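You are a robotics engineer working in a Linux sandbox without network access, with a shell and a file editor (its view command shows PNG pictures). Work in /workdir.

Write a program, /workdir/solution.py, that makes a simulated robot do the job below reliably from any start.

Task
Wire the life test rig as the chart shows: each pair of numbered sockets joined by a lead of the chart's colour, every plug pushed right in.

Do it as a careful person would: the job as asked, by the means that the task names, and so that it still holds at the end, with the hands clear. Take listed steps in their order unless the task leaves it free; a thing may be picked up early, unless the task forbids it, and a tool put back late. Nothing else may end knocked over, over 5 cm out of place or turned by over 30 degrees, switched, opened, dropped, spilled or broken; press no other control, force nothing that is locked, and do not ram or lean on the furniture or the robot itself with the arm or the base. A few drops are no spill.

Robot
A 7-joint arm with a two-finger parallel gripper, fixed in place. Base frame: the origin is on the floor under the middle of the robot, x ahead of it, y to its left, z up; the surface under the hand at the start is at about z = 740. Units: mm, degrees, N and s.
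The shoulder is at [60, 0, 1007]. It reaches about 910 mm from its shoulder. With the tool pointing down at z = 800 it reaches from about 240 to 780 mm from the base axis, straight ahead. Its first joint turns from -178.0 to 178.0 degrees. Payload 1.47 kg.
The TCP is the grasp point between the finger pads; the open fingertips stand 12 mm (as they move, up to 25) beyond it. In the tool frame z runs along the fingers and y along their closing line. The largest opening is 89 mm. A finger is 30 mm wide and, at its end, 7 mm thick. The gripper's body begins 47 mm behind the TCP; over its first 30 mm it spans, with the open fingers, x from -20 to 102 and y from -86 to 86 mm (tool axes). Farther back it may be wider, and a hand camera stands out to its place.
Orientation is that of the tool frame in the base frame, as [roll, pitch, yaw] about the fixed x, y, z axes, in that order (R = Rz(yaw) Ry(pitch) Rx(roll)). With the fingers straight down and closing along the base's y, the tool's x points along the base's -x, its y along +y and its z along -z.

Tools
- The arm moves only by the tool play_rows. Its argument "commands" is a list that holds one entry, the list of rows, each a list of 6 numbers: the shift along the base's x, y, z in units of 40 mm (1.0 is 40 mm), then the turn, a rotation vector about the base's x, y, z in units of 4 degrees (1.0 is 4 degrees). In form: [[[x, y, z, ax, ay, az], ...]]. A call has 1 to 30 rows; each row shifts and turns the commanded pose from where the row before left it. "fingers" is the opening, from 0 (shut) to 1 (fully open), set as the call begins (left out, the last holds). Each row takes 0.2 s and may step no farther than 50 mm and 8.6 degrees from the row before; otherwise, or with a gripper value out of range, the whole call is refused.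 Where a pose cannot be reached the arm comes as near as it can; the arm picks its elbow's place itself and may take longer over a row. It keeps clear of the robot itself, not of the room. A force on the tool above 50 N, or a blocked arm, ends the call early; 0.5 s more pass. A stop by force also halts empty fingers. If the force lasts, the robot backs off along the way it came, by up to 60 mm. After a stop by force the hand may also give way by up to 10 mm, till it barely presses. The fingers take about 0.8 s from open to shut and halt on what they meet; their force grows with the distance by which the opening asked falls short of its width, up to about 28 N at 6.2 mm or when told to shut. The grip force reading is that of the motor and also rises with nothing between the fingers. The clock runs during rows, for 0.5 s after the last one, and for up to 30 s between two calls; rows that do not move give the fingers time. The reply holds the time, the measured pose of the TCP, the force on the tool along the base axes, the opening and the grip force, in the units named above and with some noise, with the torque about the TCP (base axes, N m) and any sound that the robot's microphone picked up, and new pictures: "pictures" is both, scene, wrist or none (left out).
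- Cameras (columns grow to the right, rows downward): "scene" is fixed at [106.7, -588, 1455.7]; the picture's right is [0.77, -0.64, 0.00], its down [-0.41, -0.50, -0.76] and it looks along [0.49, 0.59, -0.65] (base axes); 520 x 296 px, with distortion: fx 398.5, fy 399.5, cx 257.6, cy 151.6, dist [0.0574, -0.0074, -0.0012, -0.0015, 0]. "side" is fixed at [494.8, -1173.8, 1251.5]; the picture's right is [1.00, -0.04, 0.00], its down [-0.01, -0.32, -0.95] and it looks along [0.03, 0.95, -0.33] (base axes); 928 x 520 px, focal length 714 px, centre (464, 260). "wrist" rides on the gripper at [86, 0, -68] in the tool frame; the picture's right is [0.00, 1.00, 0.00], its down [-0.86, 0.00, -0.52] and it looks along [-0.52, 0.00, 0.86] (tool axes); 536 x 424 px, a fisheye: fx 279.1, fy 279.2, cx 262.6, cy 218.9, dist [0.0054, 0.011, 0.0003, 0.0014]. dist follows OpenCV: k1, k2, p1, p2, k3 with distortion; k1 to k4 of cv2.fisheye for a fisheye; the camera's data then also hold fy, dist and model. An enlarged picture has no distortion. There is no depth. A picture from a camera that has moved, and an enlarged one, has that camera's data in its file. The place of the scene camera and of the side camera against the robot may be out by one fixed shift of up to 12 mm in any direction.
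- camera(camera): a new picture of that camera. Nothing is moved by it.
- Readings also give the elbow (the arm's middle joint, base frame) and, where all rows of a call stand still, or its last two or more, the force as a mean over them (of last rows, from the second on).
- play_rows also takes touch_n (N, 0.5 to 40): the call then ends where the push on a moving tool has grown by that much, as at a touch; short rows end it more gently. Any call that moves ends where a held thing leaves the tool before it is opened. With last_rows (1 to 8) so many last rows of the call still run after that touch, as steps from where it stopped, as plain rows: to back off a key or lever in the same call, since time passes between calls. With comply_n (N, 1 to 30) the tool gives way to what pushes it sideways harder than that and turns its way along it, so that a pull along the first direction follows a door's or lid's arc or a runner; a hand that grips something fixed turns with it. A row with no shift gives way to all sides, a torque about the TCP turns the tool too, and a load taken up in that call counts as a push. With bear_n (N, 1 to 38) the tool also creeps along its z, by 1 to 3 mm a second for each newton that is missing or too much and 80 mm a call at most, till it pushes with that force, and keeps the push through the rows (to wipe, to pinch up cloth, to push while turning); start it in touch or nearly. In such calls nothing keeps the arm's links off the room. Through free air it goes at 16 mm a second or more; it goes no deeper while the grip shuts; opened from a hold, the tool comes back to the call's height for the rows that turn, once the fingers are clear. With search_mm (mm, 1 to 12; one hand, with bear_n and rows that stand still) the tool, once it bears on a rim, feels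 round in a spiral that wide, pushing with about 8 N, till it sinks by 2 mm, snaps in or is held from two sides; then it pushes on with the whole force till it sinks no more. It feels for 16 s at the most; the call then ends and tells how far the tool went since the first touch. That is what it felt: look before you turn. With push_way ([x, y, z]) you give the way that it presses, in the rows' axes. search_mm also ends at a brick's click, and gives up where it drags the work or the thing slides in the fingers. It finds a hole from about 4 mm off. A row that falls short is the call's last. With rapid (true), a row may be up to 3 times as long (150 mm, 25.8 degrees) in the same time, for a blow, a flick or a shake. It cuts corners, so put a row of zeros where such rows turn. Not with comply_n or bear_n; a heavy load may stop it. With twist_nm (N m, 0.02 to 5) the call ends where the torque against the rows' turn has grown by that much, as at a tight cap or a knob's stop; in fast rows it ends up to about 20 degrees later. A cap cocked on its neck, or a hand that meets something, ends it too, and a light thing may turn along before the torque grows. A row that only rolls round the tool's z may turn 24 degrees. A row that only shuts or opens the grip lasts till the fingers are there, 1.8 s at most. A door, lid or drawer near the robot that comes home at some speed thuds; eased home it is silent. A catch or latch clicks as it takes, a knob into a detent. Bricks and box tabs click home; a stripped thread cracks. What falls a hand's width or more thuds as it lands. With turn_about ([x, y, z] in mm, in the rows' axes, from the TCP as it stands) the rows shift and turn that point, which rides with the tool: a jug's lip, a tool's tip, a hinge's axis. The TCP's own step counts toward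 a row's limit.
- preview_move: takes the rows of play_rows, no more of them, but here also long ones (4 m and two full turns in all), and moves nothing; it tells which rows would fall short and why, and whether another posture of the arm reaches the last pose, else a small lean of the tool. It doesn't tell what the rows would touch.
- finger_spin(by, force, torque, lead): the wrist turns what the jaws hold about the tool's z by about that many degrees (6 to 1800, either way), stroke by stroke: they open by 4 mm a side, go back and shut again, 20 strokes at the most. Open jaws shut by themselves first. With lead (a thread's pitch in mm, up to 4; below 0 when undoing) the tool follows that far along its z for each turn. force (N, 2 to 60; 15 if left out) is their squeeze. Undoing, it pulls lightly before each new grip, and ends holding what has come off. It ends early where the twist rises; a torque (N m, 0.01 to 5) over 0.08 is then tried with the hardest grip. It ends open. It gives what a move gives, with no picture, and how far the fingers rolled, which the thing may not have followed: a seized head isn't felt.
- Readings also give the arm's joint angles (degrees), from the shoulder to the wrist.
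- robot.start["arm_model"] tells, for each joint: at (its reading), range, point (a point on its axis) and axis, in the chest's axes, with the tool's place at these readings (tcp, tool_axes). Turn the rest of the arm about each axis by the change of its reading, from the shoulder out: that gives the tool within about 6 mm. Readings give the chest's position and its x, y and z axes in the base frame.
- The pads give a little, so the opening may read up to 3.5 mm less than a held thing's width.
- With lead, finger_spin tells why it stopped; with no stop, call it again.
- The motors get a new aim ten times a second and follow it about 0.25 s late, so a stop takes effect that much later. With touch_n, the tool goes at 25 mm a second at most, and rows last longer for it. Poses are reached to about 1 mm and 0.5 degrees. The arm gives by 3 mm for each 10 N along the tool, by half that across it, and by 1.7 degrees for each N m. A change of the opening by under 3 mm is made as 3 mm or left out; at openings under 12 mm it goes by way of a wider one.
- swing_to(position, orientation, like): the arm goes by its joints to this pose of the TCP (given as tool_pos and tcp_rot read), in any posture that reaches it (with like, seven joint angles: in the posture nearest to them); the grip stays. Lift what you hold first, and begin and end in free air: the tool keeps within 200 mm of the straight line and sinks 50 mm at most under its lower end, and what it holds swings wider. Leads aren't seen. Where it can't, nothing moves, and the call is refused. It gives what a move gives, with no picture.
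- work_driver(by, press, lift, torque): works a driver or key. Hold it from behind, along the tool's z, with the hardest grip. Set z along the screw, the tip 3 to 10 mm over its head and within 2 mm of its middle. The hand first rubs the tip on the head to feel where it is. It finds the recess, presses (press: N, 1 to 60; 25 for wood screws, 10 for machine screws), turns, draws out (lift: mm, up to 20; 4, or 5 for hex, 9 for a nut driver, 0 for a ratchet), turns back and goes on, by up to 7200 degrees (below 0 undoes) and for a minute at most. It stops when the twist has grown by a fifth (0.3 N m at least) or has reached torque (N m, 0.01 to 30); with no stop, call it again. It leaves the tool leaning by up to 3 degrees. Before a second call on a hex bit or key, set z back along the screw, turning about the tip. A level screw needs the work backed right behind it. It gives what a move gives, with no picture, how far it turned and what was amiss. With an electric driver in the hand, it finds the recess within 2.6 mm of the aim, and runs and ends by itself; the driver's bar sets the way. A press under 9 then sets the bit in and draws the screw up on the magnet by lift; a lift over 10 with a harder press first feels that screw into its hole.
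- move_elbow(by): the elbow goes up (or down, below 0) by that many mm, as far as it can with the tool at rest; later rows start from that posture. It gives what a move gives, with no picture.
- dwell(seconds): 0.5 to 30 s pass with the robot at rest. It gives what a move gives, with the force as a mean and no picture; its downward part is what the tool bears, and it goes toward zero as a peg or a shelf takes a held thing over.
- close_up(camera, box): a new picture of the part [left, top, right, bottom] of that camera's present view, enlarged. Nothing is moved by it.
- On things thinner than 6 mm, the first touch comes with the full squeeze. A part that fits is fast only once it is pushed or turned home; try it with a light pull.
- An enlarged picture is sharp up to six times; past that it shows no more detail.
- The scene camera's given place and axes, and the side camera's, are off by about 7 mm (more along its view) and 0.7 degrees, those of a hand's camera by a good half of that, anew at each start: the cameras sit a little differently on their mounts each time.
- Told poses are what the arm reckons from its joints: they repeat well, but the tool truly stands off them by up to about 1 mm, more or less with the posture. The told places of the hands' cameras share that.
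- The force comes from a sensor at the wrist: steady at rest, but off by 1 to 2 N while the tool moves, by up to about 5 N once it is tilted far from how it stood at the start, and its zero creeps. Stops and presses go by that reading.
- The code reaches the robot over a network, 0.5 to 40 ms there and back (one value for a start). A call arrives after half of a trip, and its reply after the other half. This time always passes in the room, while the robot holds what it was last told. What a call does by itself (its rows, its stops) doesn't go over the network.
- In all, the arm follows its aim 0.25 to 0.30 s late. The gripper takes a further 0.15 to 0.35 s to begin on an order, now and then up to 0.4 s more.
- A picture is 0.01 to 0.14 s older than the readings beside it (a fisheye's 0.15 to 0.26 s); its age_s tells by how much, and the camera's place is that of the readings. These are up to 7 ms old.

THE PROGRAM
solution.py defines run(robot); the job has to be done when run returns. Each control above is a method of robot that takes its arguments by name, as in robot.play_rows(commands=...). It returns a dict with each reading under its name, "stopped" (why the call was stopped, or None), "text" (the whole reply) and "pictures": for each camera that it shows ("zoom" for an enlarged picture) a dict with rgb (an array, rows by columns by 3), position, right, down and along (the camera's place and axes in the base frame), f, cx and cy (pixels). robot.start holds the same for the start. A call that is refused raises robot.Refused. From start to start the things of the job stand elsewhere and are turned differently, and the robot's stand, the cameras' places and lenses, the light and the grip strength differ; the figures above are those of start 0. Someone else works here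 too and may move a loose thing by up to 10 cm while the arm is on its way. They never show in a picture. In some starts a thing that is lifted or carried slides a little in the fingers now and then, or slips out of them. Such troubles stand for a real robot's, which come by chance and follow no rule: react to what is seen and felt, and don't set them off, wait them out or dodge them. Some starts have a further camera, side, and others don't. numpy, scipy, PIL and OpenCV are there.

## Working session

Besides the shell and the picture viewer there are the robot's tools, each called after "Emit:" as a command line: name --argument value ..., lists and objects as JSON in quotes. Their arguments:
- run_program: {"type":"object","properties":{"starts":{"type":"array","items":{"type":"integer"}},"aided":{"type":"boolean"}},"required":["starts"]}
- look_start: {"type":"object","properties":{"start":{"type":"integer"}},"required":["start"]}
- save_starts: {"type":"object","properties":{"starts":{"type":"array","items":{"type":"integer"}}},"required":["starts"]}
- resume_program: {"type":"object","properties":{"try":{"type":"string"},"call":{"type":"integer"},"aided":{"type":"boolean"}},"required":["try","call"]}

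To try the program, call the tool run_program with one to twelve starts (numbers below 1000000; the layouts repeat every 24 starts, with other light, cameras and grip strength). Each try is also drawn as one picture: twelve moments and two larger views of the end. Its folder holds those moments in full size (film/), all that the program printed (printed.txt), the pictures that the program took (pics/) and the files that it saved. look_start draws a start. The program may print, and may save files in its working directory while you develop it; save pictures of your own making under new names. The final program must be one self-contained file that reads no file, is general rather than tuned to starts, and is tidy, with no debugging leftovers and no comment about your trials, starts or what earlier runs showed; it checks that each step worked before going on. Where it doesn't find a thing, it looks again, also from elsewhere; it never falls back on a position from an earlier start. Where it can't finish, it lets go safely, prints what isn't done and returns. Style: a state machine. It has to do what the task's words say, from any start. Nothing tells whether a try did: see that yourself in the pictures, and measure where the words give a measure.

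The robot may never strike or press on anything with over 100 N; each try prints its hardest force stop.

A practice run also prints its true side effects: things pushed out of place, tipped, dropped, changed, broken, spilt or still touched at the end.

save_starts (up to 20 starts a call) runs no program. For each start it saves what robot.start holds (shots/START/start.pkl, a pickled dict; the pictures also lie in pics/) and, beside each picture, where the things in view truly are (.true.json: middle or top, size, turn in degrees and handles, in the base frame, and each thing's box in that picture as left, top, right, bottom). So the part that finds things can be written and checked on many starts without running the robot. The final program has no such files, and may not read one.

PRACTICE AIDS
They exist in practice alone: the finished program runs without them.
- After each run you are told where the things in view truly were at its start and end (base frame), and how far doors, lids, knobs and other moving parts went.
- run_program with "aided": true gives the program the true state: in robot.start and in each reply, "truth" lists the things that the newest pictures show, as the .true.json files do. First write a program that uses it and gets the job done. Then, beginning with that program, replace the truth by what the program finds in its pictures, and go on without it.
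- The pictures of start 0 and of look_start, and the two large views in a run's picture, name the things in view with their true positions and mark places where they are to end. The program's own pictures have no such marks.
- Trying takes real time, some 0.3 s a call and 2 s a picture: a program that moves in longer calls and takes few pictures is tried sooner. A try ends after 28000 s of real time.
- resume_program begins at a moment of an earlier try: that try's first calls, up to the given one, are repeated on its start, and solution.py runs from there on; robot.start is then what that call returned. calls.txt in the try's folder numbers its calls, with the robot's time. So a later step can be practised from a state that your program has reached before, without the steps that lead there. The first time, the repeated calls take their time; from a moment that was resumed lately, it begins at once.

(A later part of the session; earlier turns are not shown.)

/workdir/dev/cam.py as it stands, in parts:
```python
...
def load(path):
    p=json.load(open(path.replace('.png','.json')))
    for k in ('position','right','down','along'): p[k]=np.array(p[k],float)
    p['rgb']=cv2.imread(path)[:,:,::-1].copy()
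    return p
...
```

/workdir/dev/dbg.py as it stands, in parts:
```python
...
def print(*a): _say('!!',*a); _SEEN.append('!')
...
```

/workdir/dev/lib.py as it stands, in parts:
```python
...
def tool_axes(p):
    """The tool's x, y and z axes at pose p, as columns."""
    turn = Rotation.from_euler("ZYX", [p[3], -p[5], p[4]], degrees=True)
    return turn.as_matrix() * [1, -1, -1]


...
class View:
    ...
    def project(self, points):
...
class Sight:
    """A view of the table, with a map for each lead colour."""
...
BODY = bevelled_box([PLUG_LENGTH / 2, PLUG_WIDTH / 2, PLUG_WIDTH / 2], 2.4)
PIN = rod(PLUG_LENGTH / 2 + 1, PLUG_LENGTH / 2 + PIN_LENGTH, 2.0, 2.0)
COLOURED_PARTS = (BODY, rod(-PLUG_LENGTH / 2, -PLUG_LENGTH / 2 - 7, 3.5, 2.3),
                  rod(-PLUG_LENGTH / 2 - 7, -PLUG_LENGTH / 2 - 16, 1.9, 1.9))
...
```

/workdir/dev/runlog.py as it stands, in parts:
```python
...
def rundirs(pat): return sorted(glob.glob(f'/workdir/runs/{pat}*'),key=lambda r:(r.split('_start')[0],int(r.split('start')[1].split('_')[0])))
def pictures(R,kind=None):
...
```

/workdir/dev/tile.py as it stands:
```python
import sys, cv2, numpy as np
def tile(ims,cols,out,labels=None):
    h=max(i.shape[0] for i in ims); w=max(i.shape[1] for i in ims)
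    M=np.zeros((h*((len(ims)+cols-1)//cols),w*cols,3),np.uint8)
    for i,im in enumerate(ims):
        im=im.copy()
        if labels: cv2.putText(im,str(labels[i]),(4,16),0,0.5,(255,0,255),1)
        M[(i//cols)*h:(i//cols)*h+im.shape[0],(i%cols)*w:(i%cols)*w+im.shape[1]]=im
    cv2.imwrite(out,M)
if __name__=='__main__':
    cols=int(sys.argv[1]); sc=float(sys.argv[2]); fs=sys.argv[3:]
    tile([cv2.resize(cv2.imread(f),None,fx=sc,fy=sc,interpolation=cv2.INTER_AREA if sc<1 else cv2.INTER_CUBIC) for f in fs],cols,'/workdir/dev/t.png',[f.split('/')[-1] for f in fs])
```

```bash
cd /workdir/dev; cat src/50_grasp.py src/60_arm.py dbg.py t_drop.py chain.py pic.py; ls ..; ls ../runs 2>/dev/null | tail -20
```

```text
# ---------------------------------------------------------------- planning a grasp

FINGER_REACH = 25.0      # from the TCP to the tips of nearly shut fingers
APPROACH_OPENING = 23.0
ROOM_BEYOND_RIG = 165.0  # toward the wall at its left end
PLUG_AHEAD = 6.0         # from the TCP to the middle of a held plug's body
BODY_GRIP = np.array([PLUG_AHEAD, 0.0, FINGER_REACH - 7])
SHOULDER_GRIP = np.array([PLUG_LENGTH / 2 + 15, 0.0, FINGER_REACH - 8])  # fingers just behind the body


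def hand_outline(opening):
    """Points on the outside of the fingers, the gripper's body and its camera (tool frame)."""
    heights = np.arange(0, 72, 3.0)
    half = np.interp(heights, [0, 9, 10, 42, 45, 55, 65, 71], [7, 7, 14, 14, 17, 29, 49, 55]) + opening / 2
    fingers = [(x, side * w, FINGER_REACH - h) for h, w in zip(heights, half)
               for x in (-15, 15) for side in (-1, 1)]
    body = itertools.product((-22, 45), (-70, 0, 70), [FINGER_REACH - 71])
    camera = itertools.product((-55, 105), (-25, 25), [FINGER_REACH - 85])
    return np.array([*fingers, *body, *camera], float)


def clearance(p, chart_foot, taken):
    """How far the hand at pose p stays from the rig, its plugs, the wall and the chart."""
    points = hand_outline(APPROACH_OPENING) @ tool_axes(p).T + p[:3]
    half = RIG_LENGTH / 2
    boxes = [([0, -half, -99], [RIG_DEPTH, half, RIG_HEIGHT]),
             ([15, -half, -99], [RIG_DEPTH - 3, half, RIG_PARTS_HEIGHT]),
             ([0, -half - 25, -99], [RIG_DEPTH, half + 25, 6]),
             ([-999, half + ROOM_BEYOND_RIG, -99], [999, 999, 999])]
    boxes += [(place - [PLUG_LENGTH + 7, 14, 99], place + [0, 14, 10]) for place in map(socket_place, taken)]
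    x, y, z = points.T
    slope = np.radians(CHART_SLOPE)
    before_chart = (np.interp(y, chart_foot[:, 1], chart_foot[:, 0]) - x) * np.sin(slope) + z * np.cos(slope)
    beside_chart = np.maximum(chart_foot[0, 1] - y, y - chart_foot[1, 1])
    return min(np.maximum(before_chart, beside_chart).min(),
               *(np.maximum(low - points, points - high).max(1).min() for low, high in boxes))


def grasp_pose(hold, roll):
    """The pose that takes hold with its heading toward the camera's side of the hand.

    Beside a plug, the fingertips stay above any cable that lies there."""
    p = pose(*hold.place, hold.heading, roll)
    axes = tool_axes(p)
    lowest = CABLE_WIDTH + 0.7 if hold.is_plug and hold.clutter > 20 and abs(roll) < 8 else 0.8
    tips = lowest + (APPROACH_OPENING / 2 + 7) * abs(np.sin(np.radians(roll)))
    p[:3] -= axes @ [PLUG_AHEAD, 0, FINGER_REACH - (hold.place[2] - tips) / -axes[2, 2]]
    return p


def socket_pose(number, grip):
    """The pose that has a plug, held at grip in the tool's frame, right in its socket."""
    return pose(*socket_place(number) + [-PLUG_LENGTH / 2 - grip[0], 0, grip[2]])


# ---------------------------------------------------------------- the arm

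class Setback(Exception):
    """A step didn't go as it should."""


class Arm:
    """Moves the hand through poses given in self.frame and keeps the latest readings."""

    ROW_TIME, MAX_ROWS, TURN_PER_ROW = 0.2, 30, 8.0

    def __init__(self, robot):
        self.robot, self.frame, self.mount = robot, Frame(), np.zeros(6)
        model = robot.start["arm_model"]
        points, tool_z = np.array(model["point"]), np.array(model["tool_axes"])[2]
        wrist = np.array(model["tcp"]) - points[5]
        self.shoulder = points[1] + robot.start["chest position"]
        self.span = np.linalg.norm(points[3] - points[1]) + np.linalg.norm(points[5] - points[3])
        self.hand_length = wrist @ tool_z
        self.hand_offset = np.linalg.norm(wrist - self.hand_length * tool_z)
        self.reply = robot.start
        self.aim = self.start_place, self.start_axes = self.measured()
        self.start_view = View(robot.start["pictures"]["wrist"], Frame())

    def measured(self):
        """The tool's place and axes in the base frame."""
        turn = Rotation.from_euler("xyz", self.reply["tcp_rot"], degrees=True)
        return np.array(self.reply["tool_pos"], float), turn.as_matrix()

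    def bearing(self, point):
        """The direction from the shoulder to point."""
        way = point[:3] - self.frame.from_base(self.shoulder)
        return np.degrees(np.arctan2(way[1], way[0]))

    def as_pose(self, place, axes):
        """The pose in self.frame, with the heading unwound as the last joint is."""
        upright = self.frame.axes.T @ axes * [1, -1, -1]
        heading, pitch, roll = Rotation.from_matrix(upright).as_euler("ZYX", degrees=True)
        point = self.frame.from_base(place)
        wound = self.bearing(point) - self.reply["joint angles"][6]
        return pose(*point, wound + wrap(heading - wound), roll, -pitch)

    @property
    def pose(self):
        return self.as_pose(*self.aim)

    @property
    def true_pose(self):
        return self.as_pose(*self.measured())

    @property
    def force(self):
        return np.array(self.reply["ft_force"]) @ self.frame.axes

    @property
    def width(self):
        return self.reply["width"]

    @property
    def heard_snap(self):
        return "snap" in (self.reply.get("heard") or "")

    def unwound(self, p):
        """Pose p with the heading that keeps the last joint inside its range."""
        bearing = self.bearing(p)
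        return pose(*p[:3], bearing + wrap(p[3] - bearing), *p[4:])

    def spare_reach(self, p):
        along = tool_axes(p)[:, 2]
        way = p[:3] - self.frame.from_base(self.shoulder)
        outward = way - (way @ along) * along
        wrist = way - self.hand_length * along - self.hand_offset * outward / np.linalg.norm(outward)
        return self.span - np.linalg.norm(wrist)

    def within_reach(self, p):
        """Pose p, leant outward as far as it takes to reach it."""
        side = np.radians(self.bearing(p) - p[3])
        for lean in range(0, 70, 2):
            leant = p + pose(0, 0, 0, 0, lean * np.sin(side), lean * np.cos(side))
            if self.spare_reach(leant) > 20:
                break
        return leant

    def play(self, poses, rest=0, opening=None, **options):
        """One row to each pose, then rest rows. False if they were ended at rest or by a touch."""
        if opening is not None:
            options["fingers"] = opening / FULL_OPENING
        aims = [(self.frame.to_base(p[:3]), self.frame.axes @ tool_axes(p)) for p in poses]
        aims += [aims[-1] if aims else self.aim] * rest
        for first in range(0, len(aims), self.MAX_ROWS):
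            rows, aim = [], self.aim
            for place, axes in aims[first:first + self.MAX_ROWS]:
                turn = Rotation.from_matrix(axes @ aim[1].T).as_rotvec(degrees=True)
                rows.append([*((place - aim[0]) / 40).tolist(), *(turn / 4).tolist()])
                aim = place, axes
            self.reply = self.robot.play_rows(commands=[rows], **options)
            self.aim = aim
            if self.reply["stopped"] and ("touch_n" in options or not poses):
                self.aim = self.measured()
                return False
            self.check_arrival()
        return True

    def check_arrival(self):
        if self.reply["stopped"] or np.linalg.norm(self.measured()[0] - self.aim[0]) > 30:
            self.aim = self.measured()
            raise Setback(self.reply["stopped"] or "the arm fell short")

    def move(self, *waypoints, speed=200.0, rest=0, **options):
        """Go through the waypoints in straight lines, easing in and out at each."""
        poses, start = [], self.pose
        for end in map(self.unwound, waypoints):
            change = end - start
            rows = max(np.linalg.norm(change[:3]) / (speed * self.ROW_TIME),
                       (abs(change[3]) + np.linalg.norm(change[4:])) / self.TURN_PER_ROW)
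            shares = np.cumsum([0.5] + [1.0] * int(rows) + [0.5])
            poses += [start + change * share / shares[-1] for share in shares]
            start = end
        return self.play(poses, rest, **options)

    def swing(self, p):
        """Go by the joints to pose p, with the elbow straight above the arm."""
        p = self.unwound(p)
        bearing = self.bearing(p)
        place, axes = self.frame.to_base(p[:3]), self.frame.axes @ tool_axes(p)
        self.reply = self.robot.swing_to(
            position=place.tolist(),
            orientation=Rotation.from_matrix(axes).as_euler("xyz", degrees=True).tolist(),
            like=[float(bearing + self.frame.yaw), 10, 0, 100, 0, 70, float(bearing - p[3])])
        self.aim = place, axes
        self.check_arrival()

    def raise_elbow(self):
        """Rows let the elbow drift sideways; bring it back before a joint reaches its end."""
        if abs(self.reply["joint angles"][2]) > 25:
            self.swing(self.pose)

    def press(self, line, limit):
        """Push along X on the line through this pose till a snap or this force, then let go.

        The arm sags under the push, which would jam a plug, so each step steers against that.
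        Returns whether it snapped."""
        p, idle = self.pose, self.force
        for _ in range(int(limit / 1.5)):
            force, off = self.force - idle, line - self.true_pose
            if self.heard_snap or -force[0] > limit:
                break
            p = p + pose(2.5, 0.3 * force[1], 0.3 * force[2] + 0.8 * off[2] + 0.5, 0, 0, 0.8 * off[5])
            self.play([p], rest=1)
        snapped = self.heard_snap
        self.move(self.true_pose, rest=2, opening=APPROACH_OPENING)
        return snapped or self.heard_snap

    def picture(self, camera="wrist"):
        return self.robot.camera(camera=camera)["pictures"][camera]

    def view(self):
        return View(self.picture(), self.frame, self.mount)

    def close_view(self, point, half_size):
        """An enlarged view about point, half_size pixels of the wrist picture each way."""
        p = self.true_pose
        tool_point = (point - p[:3]) @ tool_axes(p)
        u, v = self.start_view.project(self.start_place + self.start_axes @ tool_point)
        box = [int(u - half_size), int(v - half_size), int(u + half_size), int(v + half_size)]
        return View(self.robot.close_up(camera="wrist", box=box)["pictures"]["zoom"], self.frame, self.mount)




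# ======== development hooks
import pickle as _pk, time as _tm, functools as _ft
np.set_printoptions(precision=1,suppress=True,linewidth=200,legacy='1.25')
_LOG=[]; _OUT=[]; _SEEN=[]; _print=print
def _say(*a): _OUT.append(' '.join(str(x) for x in a))
def print(*a): _say('!!',*a); _SEEN.append('!')
_KEEP=('table','grip','link','links','chart_foot','taken','home','misses','setbacks','socket','side','rest_pose')
class _Rob:
    def __init__(s,r): s._r=r; s.start=r.start; s.Refused=r.Refused; s.n=0; s.job=None
    def __getattr__(s,k):
        f=getattr(s._r,k)
        def g(**kw):
            r=f(**kw); s.n+=1; j=s.job
            e=dict(n=s.n,call=k,kw=kw,state=getattr(j,'_state',''),reply={a:b for a,b in r.items() if a!='pictures'},
                   pics={c:{a:b for a,b in p.items() if a!='rgb'} for c,p in r.get('pictures',{}).items()},
                   frame=(j.arm.frame.origin,j.arm.frame.yaw),mount=j.arm.mount,hand=j.arm.true_pose,
                   job=_pk.loads(_pk.dumps({a:getattr(j,a,None) for a in _KEEP})),hold=dict(vars(j.hold)) if getattr(j,'hold',None) else None)
            _LOG.append(e)
            if (r.get('stopped') or r.get('heard')) and e['state']!='touch_table': _say('   #%d'%s.n,(r.get('stopped') or '')[8:70],'|',r.get('heard'),r.get('the tool went since the first touch',''),r.get('ft_force',''))
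            return r
        return g
def _spy(name,fmt):
    f=globals()[name]
    def g(*a):
        r=f(*a); t=fmt(a,r)
        if t: _say('  ',t)
        return r
    globals()[name]=g
_spy('fit_held_plug',lambda a,r:(r is None or abs(r[0]-6)>2) and f'grip seen {r} exp {a[3]}')
_GAPS=[]
_spy('plug_gap',lambda a,r:_GAPS.append((a[2],r)))
def _wrap(name):
    f=getattr(Job,name)
    @_ft.wraps(f)
    def g(job):
        a=job.arm; rob=a.robot; n=rob.n; job._state=name; x=''; _GAPS.clear(); _SEEN.append(name)
        try: return f(job)
        finally:
            h=getattr(job,'hold',None)
            if name in('choose_link','find_second_plug','look_closely','find_other_hold') and h:
                pl=job.plan_grasp(h) if name!='unplug' else None; x=f'{job.link} {"plug" if h.is_plug else "CABLE"} {h.place[:2]} h={h.heading:.0f} d={h.doubt:.1f} clut={h.clutter} top={h.on_top} roll={pl and pl[1][4]}'
            if name=='grasp': x=f'w={a.width} z={a.true_pose[2]:.1f}'
            if name in('insert','push_home'): x=f'{job.socket} at {a.true_pose-socket_pose(job.socket,job.grip if name=="insert" else SHOULDER_GRIP)} Fmax {min(np.array(e["reply"]["ft_force"])@a.frame.axes[:,0] for e in _LOG[n-rob.n:] if "ft_force" in e["reply"]):.0f}'
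            if name in('grasp','insert'): x+=f' J {np.round(a.reply["joint angles"]).astype(int)[[0,2,6]]}'
            if _GAPS: x='gaps '+' '.join(f'{k}:{g}' for k,g in sorted(_GAPS,key=lambda t:t[0]))
            if name=='touch_table': x=f'{a.frame.origin} {a.frame.yaw:.2f} {a.mount}'
            _say(f'#{n+1}-{rob.n} t={a.reply["time_s"]:.0f} {name} {x}')
    setattr(Job,name,g)
for _n in 'find_rig calibrate touch_table read_chart survey choose_link find_second_plug find_other_hold look_closely grasp carry_lead bring_plug put_down unplug insert push_home withdraw inspect_plug recover park'.split(): _wrap(_n)
def _go(job):
    t0=_tm.time()
    try: job.run()
    finally:
        open('trace.txt','w').write('\n'.join(_OUT)); _pk.dump(_LOG,open('calls.pkl','wb')); c=Counter(_SEEN)
        _print('home',len(job.home),{k:c[k] for k in('drop','find_other_hold','unplug','put_down','push_home','inspect_plug','recover') if c[k]},'real %.0f s'%(_tm.time()-t0))
def run(robot):
    rob=_Rob(robot); job=Job(rob); rob.job=job; _go(job)

# ======== practice harness: drops, hidden grip errors and forced unplugging
import random as _rnd
_RG=_rnd.Random()
class _Dropper:
    def __init__(s,r): s._r=r; s.start=r.start; s.Refused=r.Refused; s.job=None
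    def __getattr__(s,k): return getattr(s._r,k)
    def play_rows(s,commands,**kw):
        j=s.job; rows=commands[0]
        if getattr(j,'_state','') in('carry_lead','bring_plug') and len(rows)>4 and _RG.random()<len(rows)*(0.004 if j._state=='bring_plug' else 0.007):
            k=_RG.randrange(2,len(rows)); r=s._r.play_rows(commands=[rows[:k]],**kw)
            s._r.play_rows(commands=[[[0]*6]*2],fingers=0.3); r=s._r.play_rows(commands=[[[0]*6]*3],fingers=0)
            _say('   DROP at',j.arm.frame.from_base(r['tool_pos'])); _SEEN.append('drop')
            return dict(r,stopped='stopped in row 1: the held thing left the tool')
        return s._r.play_rows(commands=commands,**kw)
_close=Job.close_on_hold
def _close2(job,p):
    if job._state=='grasp' and job.hold.is_plug and _RG.random()<0.15:
        kind=_RG.choice('xzp'); q=p.copy()
        if kind=='x': q[:3]+=tool_axes(p)[:,0]*_RG.choice([-7,-4,4,7])
        if kind=='z': q[2]+=_RG.choice([3,5,7])
        if kind=='p': a=_RG.choice([-14,-7,7,14]); q[5]+=a; q[2]+=abs(a)*0.25; q[:3]+=(tool_axes(p)-tool_axes(q))@[6,0,19]*[1,1,0]
        _say('   BADGRIP',kind,q-p); _close(job,q); job.grip=np.array([6,0,19.5])
    else: _close(job,p)
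Job.close_on_hold=_close2
_fsp=Job.find_second_plug
def find_second_plug(job): return job.unplug if _RG.random()<0.1 else _fsp(job)
Job.find_second_plug=find_second_plug
def run(robot):
    _RG.seed(str(robot.start['tool_pos'])+str(robot.start['pictures']['wrist']['rgb'].sum()))
    d=_Dropper(robot); rob=_Rob(d); job=Job(rob); rob.job=d.job=job; _go(job)
import sys,re
from runlog import rundirs
ab={'choose_link':'CH','find_second_plug':'2nd','find_other_hold':'OTH','put_down':'put','unplug':'unplug','push_home':'push','inspect_plug':'insp','insert':'INS'}
for a in sys.argv[2:]:
  for R in rundirs(a):
    out=[];L=open(R+'/trace.txt').read().split('\n')
    for l in L:
        m=re.match(r'#(\d+)-(\d+) t=\d+ (\w+) (.*)',l)
        if m and m[3] in ab:
            if m[3]=='choose_link' and int(m[1])>int(m[2]): continue
            x=re.search(r"\('(.)\w+', (\d+), (\d+)\) (\w+) \[\s*(\S+)\s+(\S+?)\s*\] h=(\S+) d=\S+ clut=(\d+)",m[4])
            t=f'{x[1]}{x[3]}{"*" if x[4]!="plug" else ""}({float(x[5]):.0f},{float(x[6]):.0f},h{x[7]},c{x[8]})' if x else m[4].split(' ')[0] if m[3] in('insert','push_home') else m[4][5:] if m[3]=='inspect_plug' else ''
            out.append(f'{ab[m[3]]}{"#"+m[2] if ab[m[3]] in("CH","OTH","2nd") else ""} {t}'.strip())
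        elif 'DROP' in l: out.append('DROP'+str([round(float(v)) for v in l.split('[')[1].strip(']').split()]).replace(' ',''))
        elif 'BADGRIP' in l: out.append('BAD'+l.split()[1])
        elif l.startswith('!!'): w=l[3:].split(': ',1); out.append('!'+w[0][:6]+':'+re.sub('stopped in row \d+: |the ','',w[-1])[:16])
    print(R[-11:],'; '.join(out)[:int(sys.argv[1])],'\n')
from runlog import *
import sys
# pic.py scale cols run:call ...
ims=[];lab=[]
for a in sys.argv[3:]:
    r,*ns=a.split(':'); R=rundirs(r)[0]; P={e['n']:(e,v) for e,v in pictures(R)}
    for n in ns:
        k=min((k for k in P if k>=int(n)),default=max(P)); im=P[k][1].rgb[:,:,::-1]
        ims.append(cv2.resize(im,None,fx=float(sys.argv[1]),fy=float(sys.argv[1]),interpolation=cv2.INTER_CUBIC)); lab.append(f'{r[-7:]} #{k} {P[k][0]["state"]}')
tile(ims,int(sys.argv[2]),'t.png',lab)
__pycache__
dev
pics
runs
shots
solution.py
start0
023_start11
023_start12
023_start13
023_start14
023_start15
023_start16
023_start17
023_start5
023_start6
023_start7
023_start8
023_start9
024_start0
024_start10
024_start18
024_start19
024_start20
024_start22
024_start23
024_start7
```

```bash
cd /workdir/dev; python3 chain.py 2600 024_start0 024_start10 024_start22 024_start23; cat runlog.py | head -60
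```

```text
/024_start0 CH#37 y16(161,-120,h58,c0); INS 16; 2nd#63 y16(-101,-104,h64,c0); INS 14; CH#92 r15(185,-273,h104,c0); DROP[186,-279,418]; !carry_:lead has caught ; CH#115 r15(179,-325,h-149,c0); DROP[-122,-276,64]; !bring_:held thing left ; CH#140 r15(-112,-273,h-27,c50); INS 15; !insert:pin doesn't find; put; CH#175 r15(-79,-172,h-32,c0); INS 15; !insert:pin doesn't find; put; CH#209 r15(-73,-171,h-54,c0); BADx; !grasp:something is und; CH#229 r15(-91,-61,h20,c0); DROP[-97,-63,159]; !carry_:lead has caught ; CH#251 r15(-84,-183,h-39,c0); DROP[-89,-177,182]; !carry_:lead has caught ; CH#272 r15(-66,-165,h-75,c0); DROP[-68,-158,300]; !carry_:lead has caught ; CH#293 r11(-80,-141,h-29,c0); INS 11; !insert:pin doesn't find; put; CH#329 r11(-85,0,h-54,c0); !grasp:fingers didn't c; CH#350 r11(-124,96,h52,c0); INS 11; 2nd#377 r11(-119,141,h124,c0); INS 8; CH#408 y13(224,286,h-65,c0); DROP[-104,-200,71]; !bring_:held thing left ; CH#434 y13(-87,-188,h-56,c0); DROP[-98,-142,133]; !carry_:held thing left ; CH#458 y13(-85,-122,h-45,c26); INS 13; !insert:pin doesn't find; put; CH#495 y13(-92,-93,h-46,c0); !look_c:yellow plug can'; CH#514 y13(-93,48,h15,c0); DROP[-99,46,252]; !carry_:lead has caught ; CH#537 y13(-123,-84,h-38,c5); !look_c:yellow plug can'; CH#555 y13(-86,16,h-33,c20); !look_c:yellow plug can'; CH#572 y13(-123,-84,h-37,c10); !look_c:yellow plug can'; CH#590 y13(-88,17,h-33,c19); !look_c:yellow plug can'; CH#607 y9(-92,48,h-21,c55); !grasp:fingers didn't c; CH#628 y9(-89,36,h-22,c49); !look_c:yellow plug can'; CH#646 r7(263,-48,h100,c0); BADx; !bring_:plug has slid in; put; CH#674 y9(-124,-84,h-36,c4); !look_c:yellow plug can'; CH#692 y9(-86,14,h-24,c23); !look_c:yellow plug can'; CH#709 y9(-91,38,h-21,c46); !look_c:yellow plug can'; CH#727 y9(-123,-78,h-51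,c0); !look_c:yellow plug can'; CH#746 y9(-90,18,h-23,c25); DROP[-89,144,429]; !carry_:held thing left ; CH#768 y9(-124,208,h-123,c0); DROP[-105,252,334]; !carry_:held thing left ; CH#793 y9(-114,280,h-24,c0); INS 9; !insert:pin doesn't find; put; CH#828 r7(-143,45,h7,c0); INS 7; 2nd#856 r7(-67,314,h94,c0); INS 3; CH#885 g5(220,151,h-97,c0); INS 5; unplug; INS 5; 2nd#935 g5(-88,321,h66,c0); INS 2; CH#966 b4(158,51,h-81,c0); DROP[-47,321,430]; !carry_:held thing left ; CH#989; OTH#992 b4*(-46,354,h-156,c268); !grasp:something is und; CH#1011; OTH#1014; !find_o:no blue lead is ; CH#1029; OTH#1032; !find_o:no blue lead is ; CH#1047; OTH#1051; !find_o:no blue lead is ; CH#1067; OTH#1070; !find_o:no blue lead is ; CH#1085; OTH#1089; !find_o:no blue lead is ; CH#1104; OTH#1107; !find_o:no blue lead is ; CH#1122; OTH#112 

024_start10 CH#37 y16(252,-314,h89,c0); DROP[-82,-114,267]; !carry_:held thing left ; CH#62 y16(-101,-119,h28,c0); BADz; INS 16; !insert:pin doesn't find; put; CH#97 y16(-90,-225,h-32,c0); DROP[-108,-332,77]; !bring_:held thing left ; CH#124 y16(-99,-324,h-63,c0); INS 16; !insert:pin doesn't find; put; CH#160 y16(-84,-202,h-24,c0); INS 16; !insert:pin doesn't find; put; CH#194 y16(-78,-212,h-29,c0); INS 16; !insert:pin doesn't find; put; CH#228 y13(-81,-203,h-46,c0); !look_c:yellow plug can'; CH#246 y13(-100,-101,h13,c0); INS 13; 2nd#270 y13(-129,61,h54,c0); !look_c:yellow plug can'; unplug; DROP[-96,-17,429]; !carry_:held thing left ; CH#303 y13(-168,105,h-155,c0); INS 13; !insert:pin doesn't find; put; CH#342 y13(-82,-89,h-57,c0); BADp; DROP[-76,86,346]; !carry_:held thing left ; CH#367 r15(168,-237,h116,c0); DROP[-86,-37,297]; !carry_:held thing left ; CH#392 r15(-109,-0,h-4,c0); DROP[-96,-208,149]; !carry_:held thing left ; CH#416 r15(-91,-208,h-31,c0); INS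 15; !insert:pin doesn't find; put; CH#453 r15(-66,-159,h-18,c0); INS 15; !insert:pin doesn't find; put; CH#487 r15(-81,-150,h-17,c0); INS 15; !insert:pin doesn't find; put; CH#521 r15(-76,-170,h-29,c0); INS 15; !insert:pin doesn't find; put; CH#558 r11(-86,-168,h-30,c0); INS 11; !insert:pin doesn't find; put; CH#594 r11(-84,-23,h-30,c0); DROP[-91,-13,49]; !carry_:lead has caught ; CH#615 r11(-80,-19,h-42,c0); DROP[-92,42,429]; !carry_:held thing left ; CH#639 y13(-76,86,h-67,c0); DROP[-125,-190,63]; !bring_:held thing left ; CH#664 y13(-106,-178,h-29,c0); INS 13; 2nd#691 y13(-86,32,h71,c0); INS 10; !insert:pin doesn't find; put; CH#722 r11(-128,-12,h-37,c40); INS 11; 2nd#743 r11(-125,94,h86,c0); INS 8; CH#770 y9(155,-106,h76,c0); BADp; DROP[-123,-21,62]; !bring_:held thing left ; CH#795 y9(249,282,h-79,c0); INS 9; 2nd#824 y9(-81,28,h78,c69); !grasp:something is und; 2nd#843 y9(-82,26,h77,c58); !bring_:held thing left ; put; insp 8:3.0; push 8; !push_h:arm fell short; insp 8:0.5; 2nd#903 y9(-82,198,h44,c0); !grasp:something is und; 2nd#919 y9(-82,197,h42,c0); INS 6; CH#951 r7(259,-35,h98,c0); !carry_:arm fell short; put; CH#975 r7(146,302,h-59,c0); DROP[-42,331,429]; !carry_:held thing left ; CH#998 r7(-87,389,h179,c0); INS 7; 2nd#1021 r7(-108,325,h61,c0); INS 3; CH#1052 g5(215,99,h-102,c0); DROP[216,105,136]; !carry_:lead has caught ; CH#1075 g5(222,98,h-107,c0); DROP[222,106,346]; !carry_:lead has caught ; CH#1097 b4(156,89,h-76,c0); DROP[-9,282,430]; !carry_:held thing left ; CH#1121 b4(-74,349,h-161,c0); BADp; INS 4; !insert:pin doesn't find; put; CH#1158 b4(-91,353,h42,c0); INS 4; 2nd#1182 b4(-124,364,h15 

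024_start22 CH#37 y16(217,269,h-81,c0); BADx; DROP[215,283,49]; !carry_:lead has caught ; CH#59 y16(155,-98,h86,c0); DROP[-98,-232,166]; !carry_:held thing left ; CH#83 y16(-80,-272,h-44,c0); INS 16; !insert:pin doesn't find; put; CH#118 y16(-71,-199,h-24,c0); INS 16; !insert:pin doesn't find; put; CH#152 y16(-79,-205,h-28,c0); INS 16; !insert:pin doesn't find; put; CH#187 y16(-67,-209,h-25,c0); INS 16; !insert:pin doesn't find; put; CH#221 y13(-90,-213,h-28,c0); INS 13; !insert:pin doesn't find; put; CH#258 y13(-78,-79,h-32,c0); DROP[-85,-77,91]; !carry_:lead has caught ; CH#279 y13(-93,22,h28,c0); INS 13; 2nd#305 y13(-134,47,h59,c0); !look_c:yellow plug can'; 2nd#321 y13(-134,48,h59,c0); !look_c:yellow plug can'; 2nd#340; unplug; DROP[-77,86,334]; !carry_:held thing left ; CH#366 y13(-90,106,h-110,c0); !look_c:yellow plug can'; CH#384 y13(-91,107,h-110,c0); !look_c:yellow plug can'; CH#402 r15(149,-295,h69,c0); DROP[-17,-89,430]; !carry_:held thing left ; CH#424 r15(-39,-108,h-2,c0); INS 15; !insert:pin doesn't find; put; CH#459 r15(-97,-168,h-58,c0); DROP[-102,-161,299]; !carry_:lead has caught ; CH#480 r15(-130,-165,h45,c0); INS 15; unplug; DROP[-98,-105,239]; !carry_:held thing left ; CH#525 r15(-93,32,h77,c0); DROP[-78,-244,118]; !carry_:held thing left ; CH#550 r15(-81,-230,h-64,c0); BADx; !bring_:plug has slid in; put; CH#577 r15(-90,-84,h-114,c0); BADx; !bring_:plug has slid in; put; CH#604 r11(-97,-160,h-61,c0); !grasp:fingers didn't c; CH#624 r11(-147,-47,h100,c0); DROP[-98,63,239]; !carry_:held thing left ; CH#650 r11(-123,213,h99,c0); !grasp:fingers didn't c; CH#672 r11(-112,54,h-110,c0); DROP[-105,79,252]; !carry_:held thing left ; CH#697 y13(218,268,h-81,c0); BADp; DROP[217,277,60]; !carry_:lead has caught ; CH#719 r11(157,306,h-99,c0); DROP[158,312,229];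 !carry_:lead has caught ; CH#741 y9(262,275,h-82,c0); DROP[260,281,160]; !carry_:lead has caught ; CH#763 y9(211,267,h-105,c0); INS 9; 2nd#788 y9(-114,247,h84,c0); INS 6; CH#821 r11(256,-121,h105,c0); DROP[259,-129,369]; !carry_:lead has caught ; CH#843 r11(259,-151,h145,c0); DROP[-79,-93,103]; !carry_:held thing left ; CH#870 r11(-72,-33,h10,c27); INS 11; unplug; DROP[-85,-22,165]; !carry_:held thing left ; CH#920 r11(-125,-24,h-14,c0); INS 11; 2nd#941 r11(-100,170,h87,c81); INS 8; push 8; CH#986 r7(165,18,h-68,c0); OTH#992; !find_o:no red lead is s; CH#1006 r7(165,19,h-67,c0); OTH#1021; !find_o:no red lead is s; CH#1035 r7(165,18,h-68,c0); OTH#1038 r7*(161,371,h-126,c0); put; CH#1063 r7(-105,100,h-110,c48); !look_c:red plug can't b; CH#1081 r7(-105,100,h-111,c66); !look_c:red plug can't b; CH#1099  

024_start23 CH#37 y16(197,245,h-90,c0); BADx; INS 16; 2nd#61 y16(-89,-101,h64,c0); INS 14; CH#91 r15(148,-295,h61,c0); INS 15; 2nd#117 r15(-96,-58,h64,c0); INS 12; CH#142 y13(274,-261,h73,c0); DROP[125,-124,431]; !carry_:held thing left ; CH#165 r11(158,250,h-69,c0); INS 11; 2nd#190 r11(-98,158,h75,c0); INS 8; CH#223 y13(184,-46,h105,c0); INS 13; unplug; DROP[-82,-189,370]; !carry_:lead has caught ; CH#269 y13(-110,-214,h97,c52); INS 13; !insert:pin doesn't find; put; CH#306 y13(-106,-92,h-41,c41); BADp; INS 13; !insert:pin doesn't find; put; CH#340 y13(-85,-78,h-58,c38); !grasp:something is und; CH#359 y13(-88,-87,h-58,c11); !look_c:yellow plug can'; CH#376 y13(-111,34,h47,c85); !grasp:something is und; CH#397 y9(-112,34,h48,c110); !carry_:lead has caught ; put; !put_do:held thing left ; CH#422 y9(-99,-108,h6,c0); INS 9; !insert:pin doesn't find; put; CH#459 y9(-102,80,h-79,c0); INS 9; !insert:pin doesn't find; put; CH#495 y9(-94,79,h-25,c0); INS 9; !insert:pin doesn't find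; put; CH#530 y9(-101,84,h-26,c0); DROP[-98,63,165]; !carry_:held thing left ; CH#555 r7(213,-128,h18,c0); DROP[207,-130,394]; !carry_:lead has caught ; CH#577 r7(196,-158,h119,c0); INS 7; !insert:pin doesn't find; put; CH#613 r7(-97,164,h-70,c0); BADz; !bring_:plug has slid in; put; CH#642 r7(-106,164,h-67,c0); !grasp:fingers didn't c; CH#663 r7(-106,164,h-66,c0); !grasp:fingers didn't c; CH#685 r7(-126,287,h22,c0); DROP[-110,329,429]; !carry_:held thing left ; CH#708 g5(198,49,h-94,c0); DROP[198,57,170]; !carry_:lead has caught ; CH#730 g5(251,47,h-69,c0); INS 5; 2nd#756 g5(-129,386,h110,c0); INS 2; CH#789 r7(155,107,h-71,c0); OTH#795; !find_o:no red lead is s; CH#809 r7(155,107,h-71,c0); OTH#820; !find_o:no red lead is s; CH#835 b4(155,107,h-71,c0); INS 4; 2nd#859 b4(-90,368,h150,c0); INS 1; !Not do:yellow 10-13, ye 

from lib import *
import pickle,glob,json
from tile import tile
np.set_printoptions(precision=2,suppress=True,linewidth=200)
def rundirs(pat): return sorted(glob.glob(f'/workdir/runs/{pat}*'),key=lambda r:(r.split('_start')[0],int(r.split('start')[1].split('_')[0])))
def pictures(R,kind=None):
    L=pickle.load(open(R+'/calls.pkl','rb')); files=[f for f in sorted(glob.glob(R+'/pics/*.png'),key=lambda f:int(f.split('/')[-1].split('_')[0])) if not f.split('/')[-1].startswith('000')]
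    E=[e for e in L if e['pics']]; files=files[len(files)-len(E):]
    for e,f in zip(E,files):
        c,p=list(e['pics'].items())[0]
        if kind and c!=kind: continue
        p=dict(p,rgb=cv2.imread(f)[:,:,::-1].copy()); e['file']=f
        yield e,View(p,Frame(*e['frame']),e['mount'])/workdir/dev/chain.py:16: SyntaxWarning: invalid escape sequence '\d'
  elif l.startswith('!!'): w=l[3:].split(': ',1); out.append('!'+w[0][:6]+':'+re.sub('stopped in row \d+: |the ','',w[-1])[:16])
```

```bash
cd /workdir/dev; cat > d20.py <<'E'
from runlog import *
import sys
ims=[];lab=[]
for r in sys.argv[2:]:
    R=rundirs(r)[0]; T=open(R+'/trace.txt').read().split('\n')
    bad=[int(T[i-1].split('-')[0][1:]) for i,l in enumerate(T) if "pin doesn't find" in l]
    Z=list(pictures(R,'zoom'))
    good=[(e,v) for e,v in Z if e['n']+1 not in bad][-1:]
    for e,v in [(e,v) for e,v in Z if e['n']+1 in bad][:int(sys.argv[1])]+good:
        ims.append(cv2.resize(v.rgb[:,:,::-1],(330,330))); lab.append(f'{r[-7:]} #{e["n"]} {"BAD" if e["n"]+1 in bad else "ok"}')
tile(ims,5,'t.png',lab)
E
python3 d20.py 4 024_start22 024_start10 024_start23; sed -n 18,60p ../runs/024_start22/trace.txt | cut -c1-190
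```

```text
#63-65 t=113 grasp w=13.1 z=25.8 J [ -6   2 -93]
   DROP at [ -98.3 -232.3  165.7]
   #69 in row 1: the held thing left the tool | None  [-0.3, 0.3, 0.4]
#66-69 t=144 carry_lead 
!! carry_lead: stopped in row 1: the held thing left the tool
#70-71 t=147 recover 
#72-77 t=157 survey 
#78-83 t=166 choose_link ('yellow', 14, 16) plug [ -80.1 -271.7] h=-44 d=1.1 clut=0 top=True roll=0.0
#84-86 t=172 look_closely ('yellow', 14, 16) plug [ -80.5 -269.6] h=-48 d=1.3 clut=0 top=False roll=0.0
#87-89 t=177 grasp w=12.8 z=26.2 J [-24  -8   8]
#90-93 t=203 carry_lead 
#94-95 t=208 bring_plug 
   #98 in row 4: it sank and bears again, or is held from two sides;  | None [5.3, -1.3, 3.2] [-1.0, 0.0, 0.5]
   #101 in row 4: it sank and bears again, or is held from two sides;  | None [5.7, 0.4, 0.6] [-1.2, 0.3, 0.1]
#96-102 t=230 insert 16 at [-35.9   0.2   0.3  -0.   -0.1  -0.2] Fmax -1 J [-38   2 -39]
!! insert: the pin doesn't find socket 16
#103-102 t=230 recover 
#103-105 t=237 put_down 
#106-112 t=249 survey 
#113-118 t=258 choose_link ('yellow', 14, 16) plug [ -71.1 -198.8] h=-24 d=0.6 clut=0 top=True roll=0.0
#119-121 t=264 look_closely ('yellow', 14, 16) plug [ -72.9 -197.4] h=-26 d=1.3 clut=0 top=False roll=0.0
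#122-124 t=269 grasp w=12.8 z=25.9 J [ -8 -14  -4]
#125-128 t=295 carry_lead 
#129-130 t=299 bring_plug 
   #133 in row 4: it sank and bears again, or is held from two sides;  | None [4.3, -0.7, 5.5] [-1.4, 0.4, 0.6]
   #136 in row 4: it sank and bears again, or is held from two sides;  | None [4.3, -1.3, 4.1] [-1.6, -0.5, -0.1]
#131-137 t=328 insert 16 at [-35.9   0.6  -0.3  -0.3  -0.   -0. ] Fmax -2 J [-30  -6 -42]
!! insert: the pin doesn't find socket 16
#138-137 t=328 recover 
#138-140 t=335 put_down 
#141-146 t=346 survey 
#147-152 t=355 choose_link ('yellow', 14, 16) plug [ -79.2 -204.7] h=-28 d=0.8 clut=0 top=True roll=0.0
#153-155 t=361 look_closely ('yellow', 14, 16) plug [ -80.9 -203.1] h=-30 d=1.4 clut=0 top=False roll=0.0
#156-158 t=366 grasp w=12.8 z=26.3 J [-20  -4   1]
#159-162 t=392 carry_lead 
#163-164 t=397 bring_plug 
   #167 in row 4: it sank and bears again, or is held from two sides;  | None [4.3, -1.1, 6.1] [-0.9, 0.1, 0.3]
   #170 in row 4: it sank and bears again, or is held from two sides;  | None [4.2, -0.1, 5.7] [-0.8, -0.2, 0.3]
#165-171 t=426 insert 16 at [-36.4  -0.2   0.1  -0.3  -0.1  -0.3] Fmax -1 J [-44   9 -36]
!! insert: the pin doesn't find socket 16
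#172-171 t=426 recover 
#172-174 t=433 put_down 
   #175  | thud  [-0.3, 0.3, 0.8]
```

View /workdir/dev/t.png

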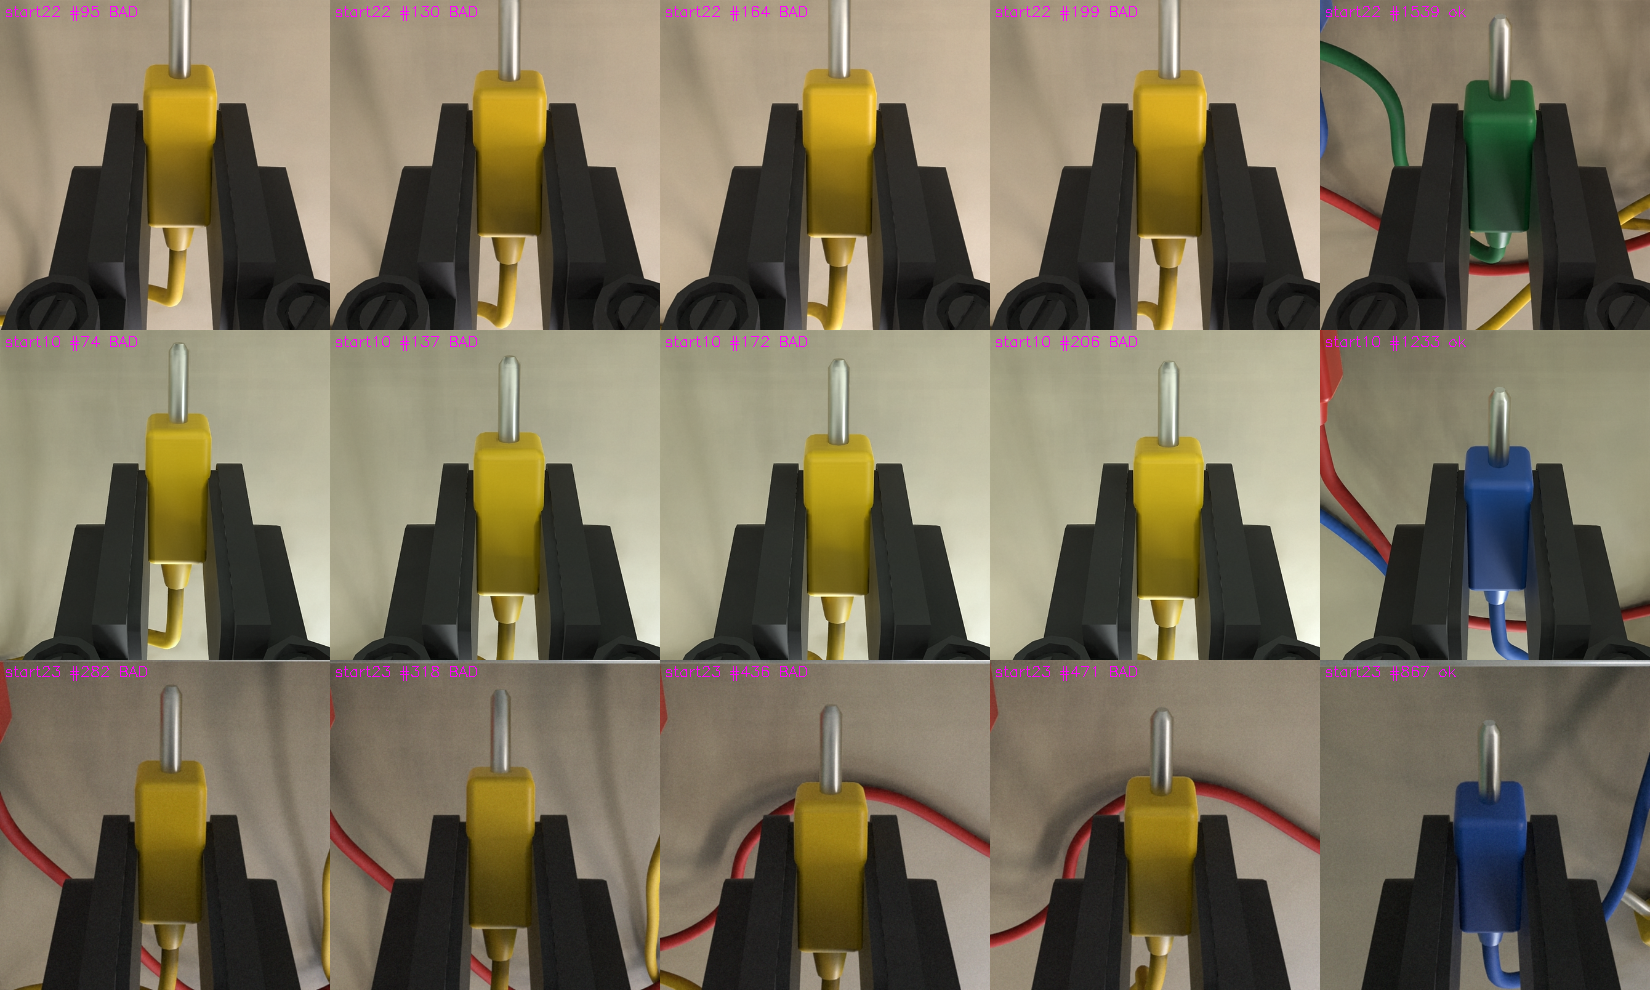

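```bash
cd /workdir/dev; nproc; cat > mkzoom.py <<'E'
from runlog import *
out=[]
for R in rundirs('022')+rundirs('023')+rundirs('024'):
    try: L=pickle.load(open(R+'/calls.pkl','rb'))
    except Exception as x: print(R,x); continue
    byn={e['n']:e for e in L}
    for e,v in pictures(R,'zoom'):
        n=e['n']; ins=[]
        k=n+1
        while k in byn and byn[k]['state']=='insert': ins.append(byn[k]); k+=1
        s=[x for x in ins if 'search_mm' in x['kw']]
        snap=any('snap' in (x['reply'].get('heard') or '') for x in ins)
        out.append(dict(run=R.split('/')[-1],n=n,view=v,hand=e['hand'],grip=e['job']['grip'],table=e['job']['table'],colour=e['job']['link'][0],socket=e['job']['socket'],
            search=[(x['hand'],x['reply'].get('the tool went since the first touch'),x['reply']['stopped']) for x in s],snap=snap,width=byn[n-1]['reply'].get('width')))
pickle.dump(out,open('zooms.pkl','wb')); print(len(out),sum(o['snap'] for o in out),out[0]['view'].rgb.shape,out[0]['view'].focal)
E
python3 mkzoom.py; ls -la zooms.pkl
```

```text
2
348 287 (536, 536, 3) [910.3 910.3]
-rw-r--r-- 1 agent agent 300356119 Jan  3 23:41 zooms.pkl
```

```bash
cd /workdir/dev; cat > h1.py <<'E'
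from runlog import *
Z=pickle.load(open('zooms.pkl','rb'))
pick=[o for o in Z if (o['run'],o['n']) in {('024_start22',130),('024_start22',1539),('024_start23',435),('024_start23',867)}]
pick+=[o for o in Z if o['colour']=='red' and not o['snap'] and o['search']][:1]+[o for o in Z if o['colour']=='red' and o['snap']][:1]
ims=[]
for o in pick:
    v=o['view']; s=Sight(v,o['table']).shares[o['colour']]; hand=o['hand']; ax=tool_axes(hand)
    im=v.rgb[:,:,::-1].copy(); place=hand[:3]+ax@o['grip']
    sh=cv2.cvtColor((s*255).astype(np.uint8),cv2.COLOR_GRAY2BGR)
    for part in (BODY,PIN,COLOURED_PARTS[1]):
        c=v.project(part@ax.T+place); h=cv2.convexHull(c.astype(np.float32)); cv2.polylines(sh,[h.round().astype(np.int32)],True,(0,0,255),1)
    ims+=[im[:,170:366],sh[:,170:366]]
tile(ims,6,'t.png',['']*len(ims))
E
python3 h1.py
```

```text
(no output)
```

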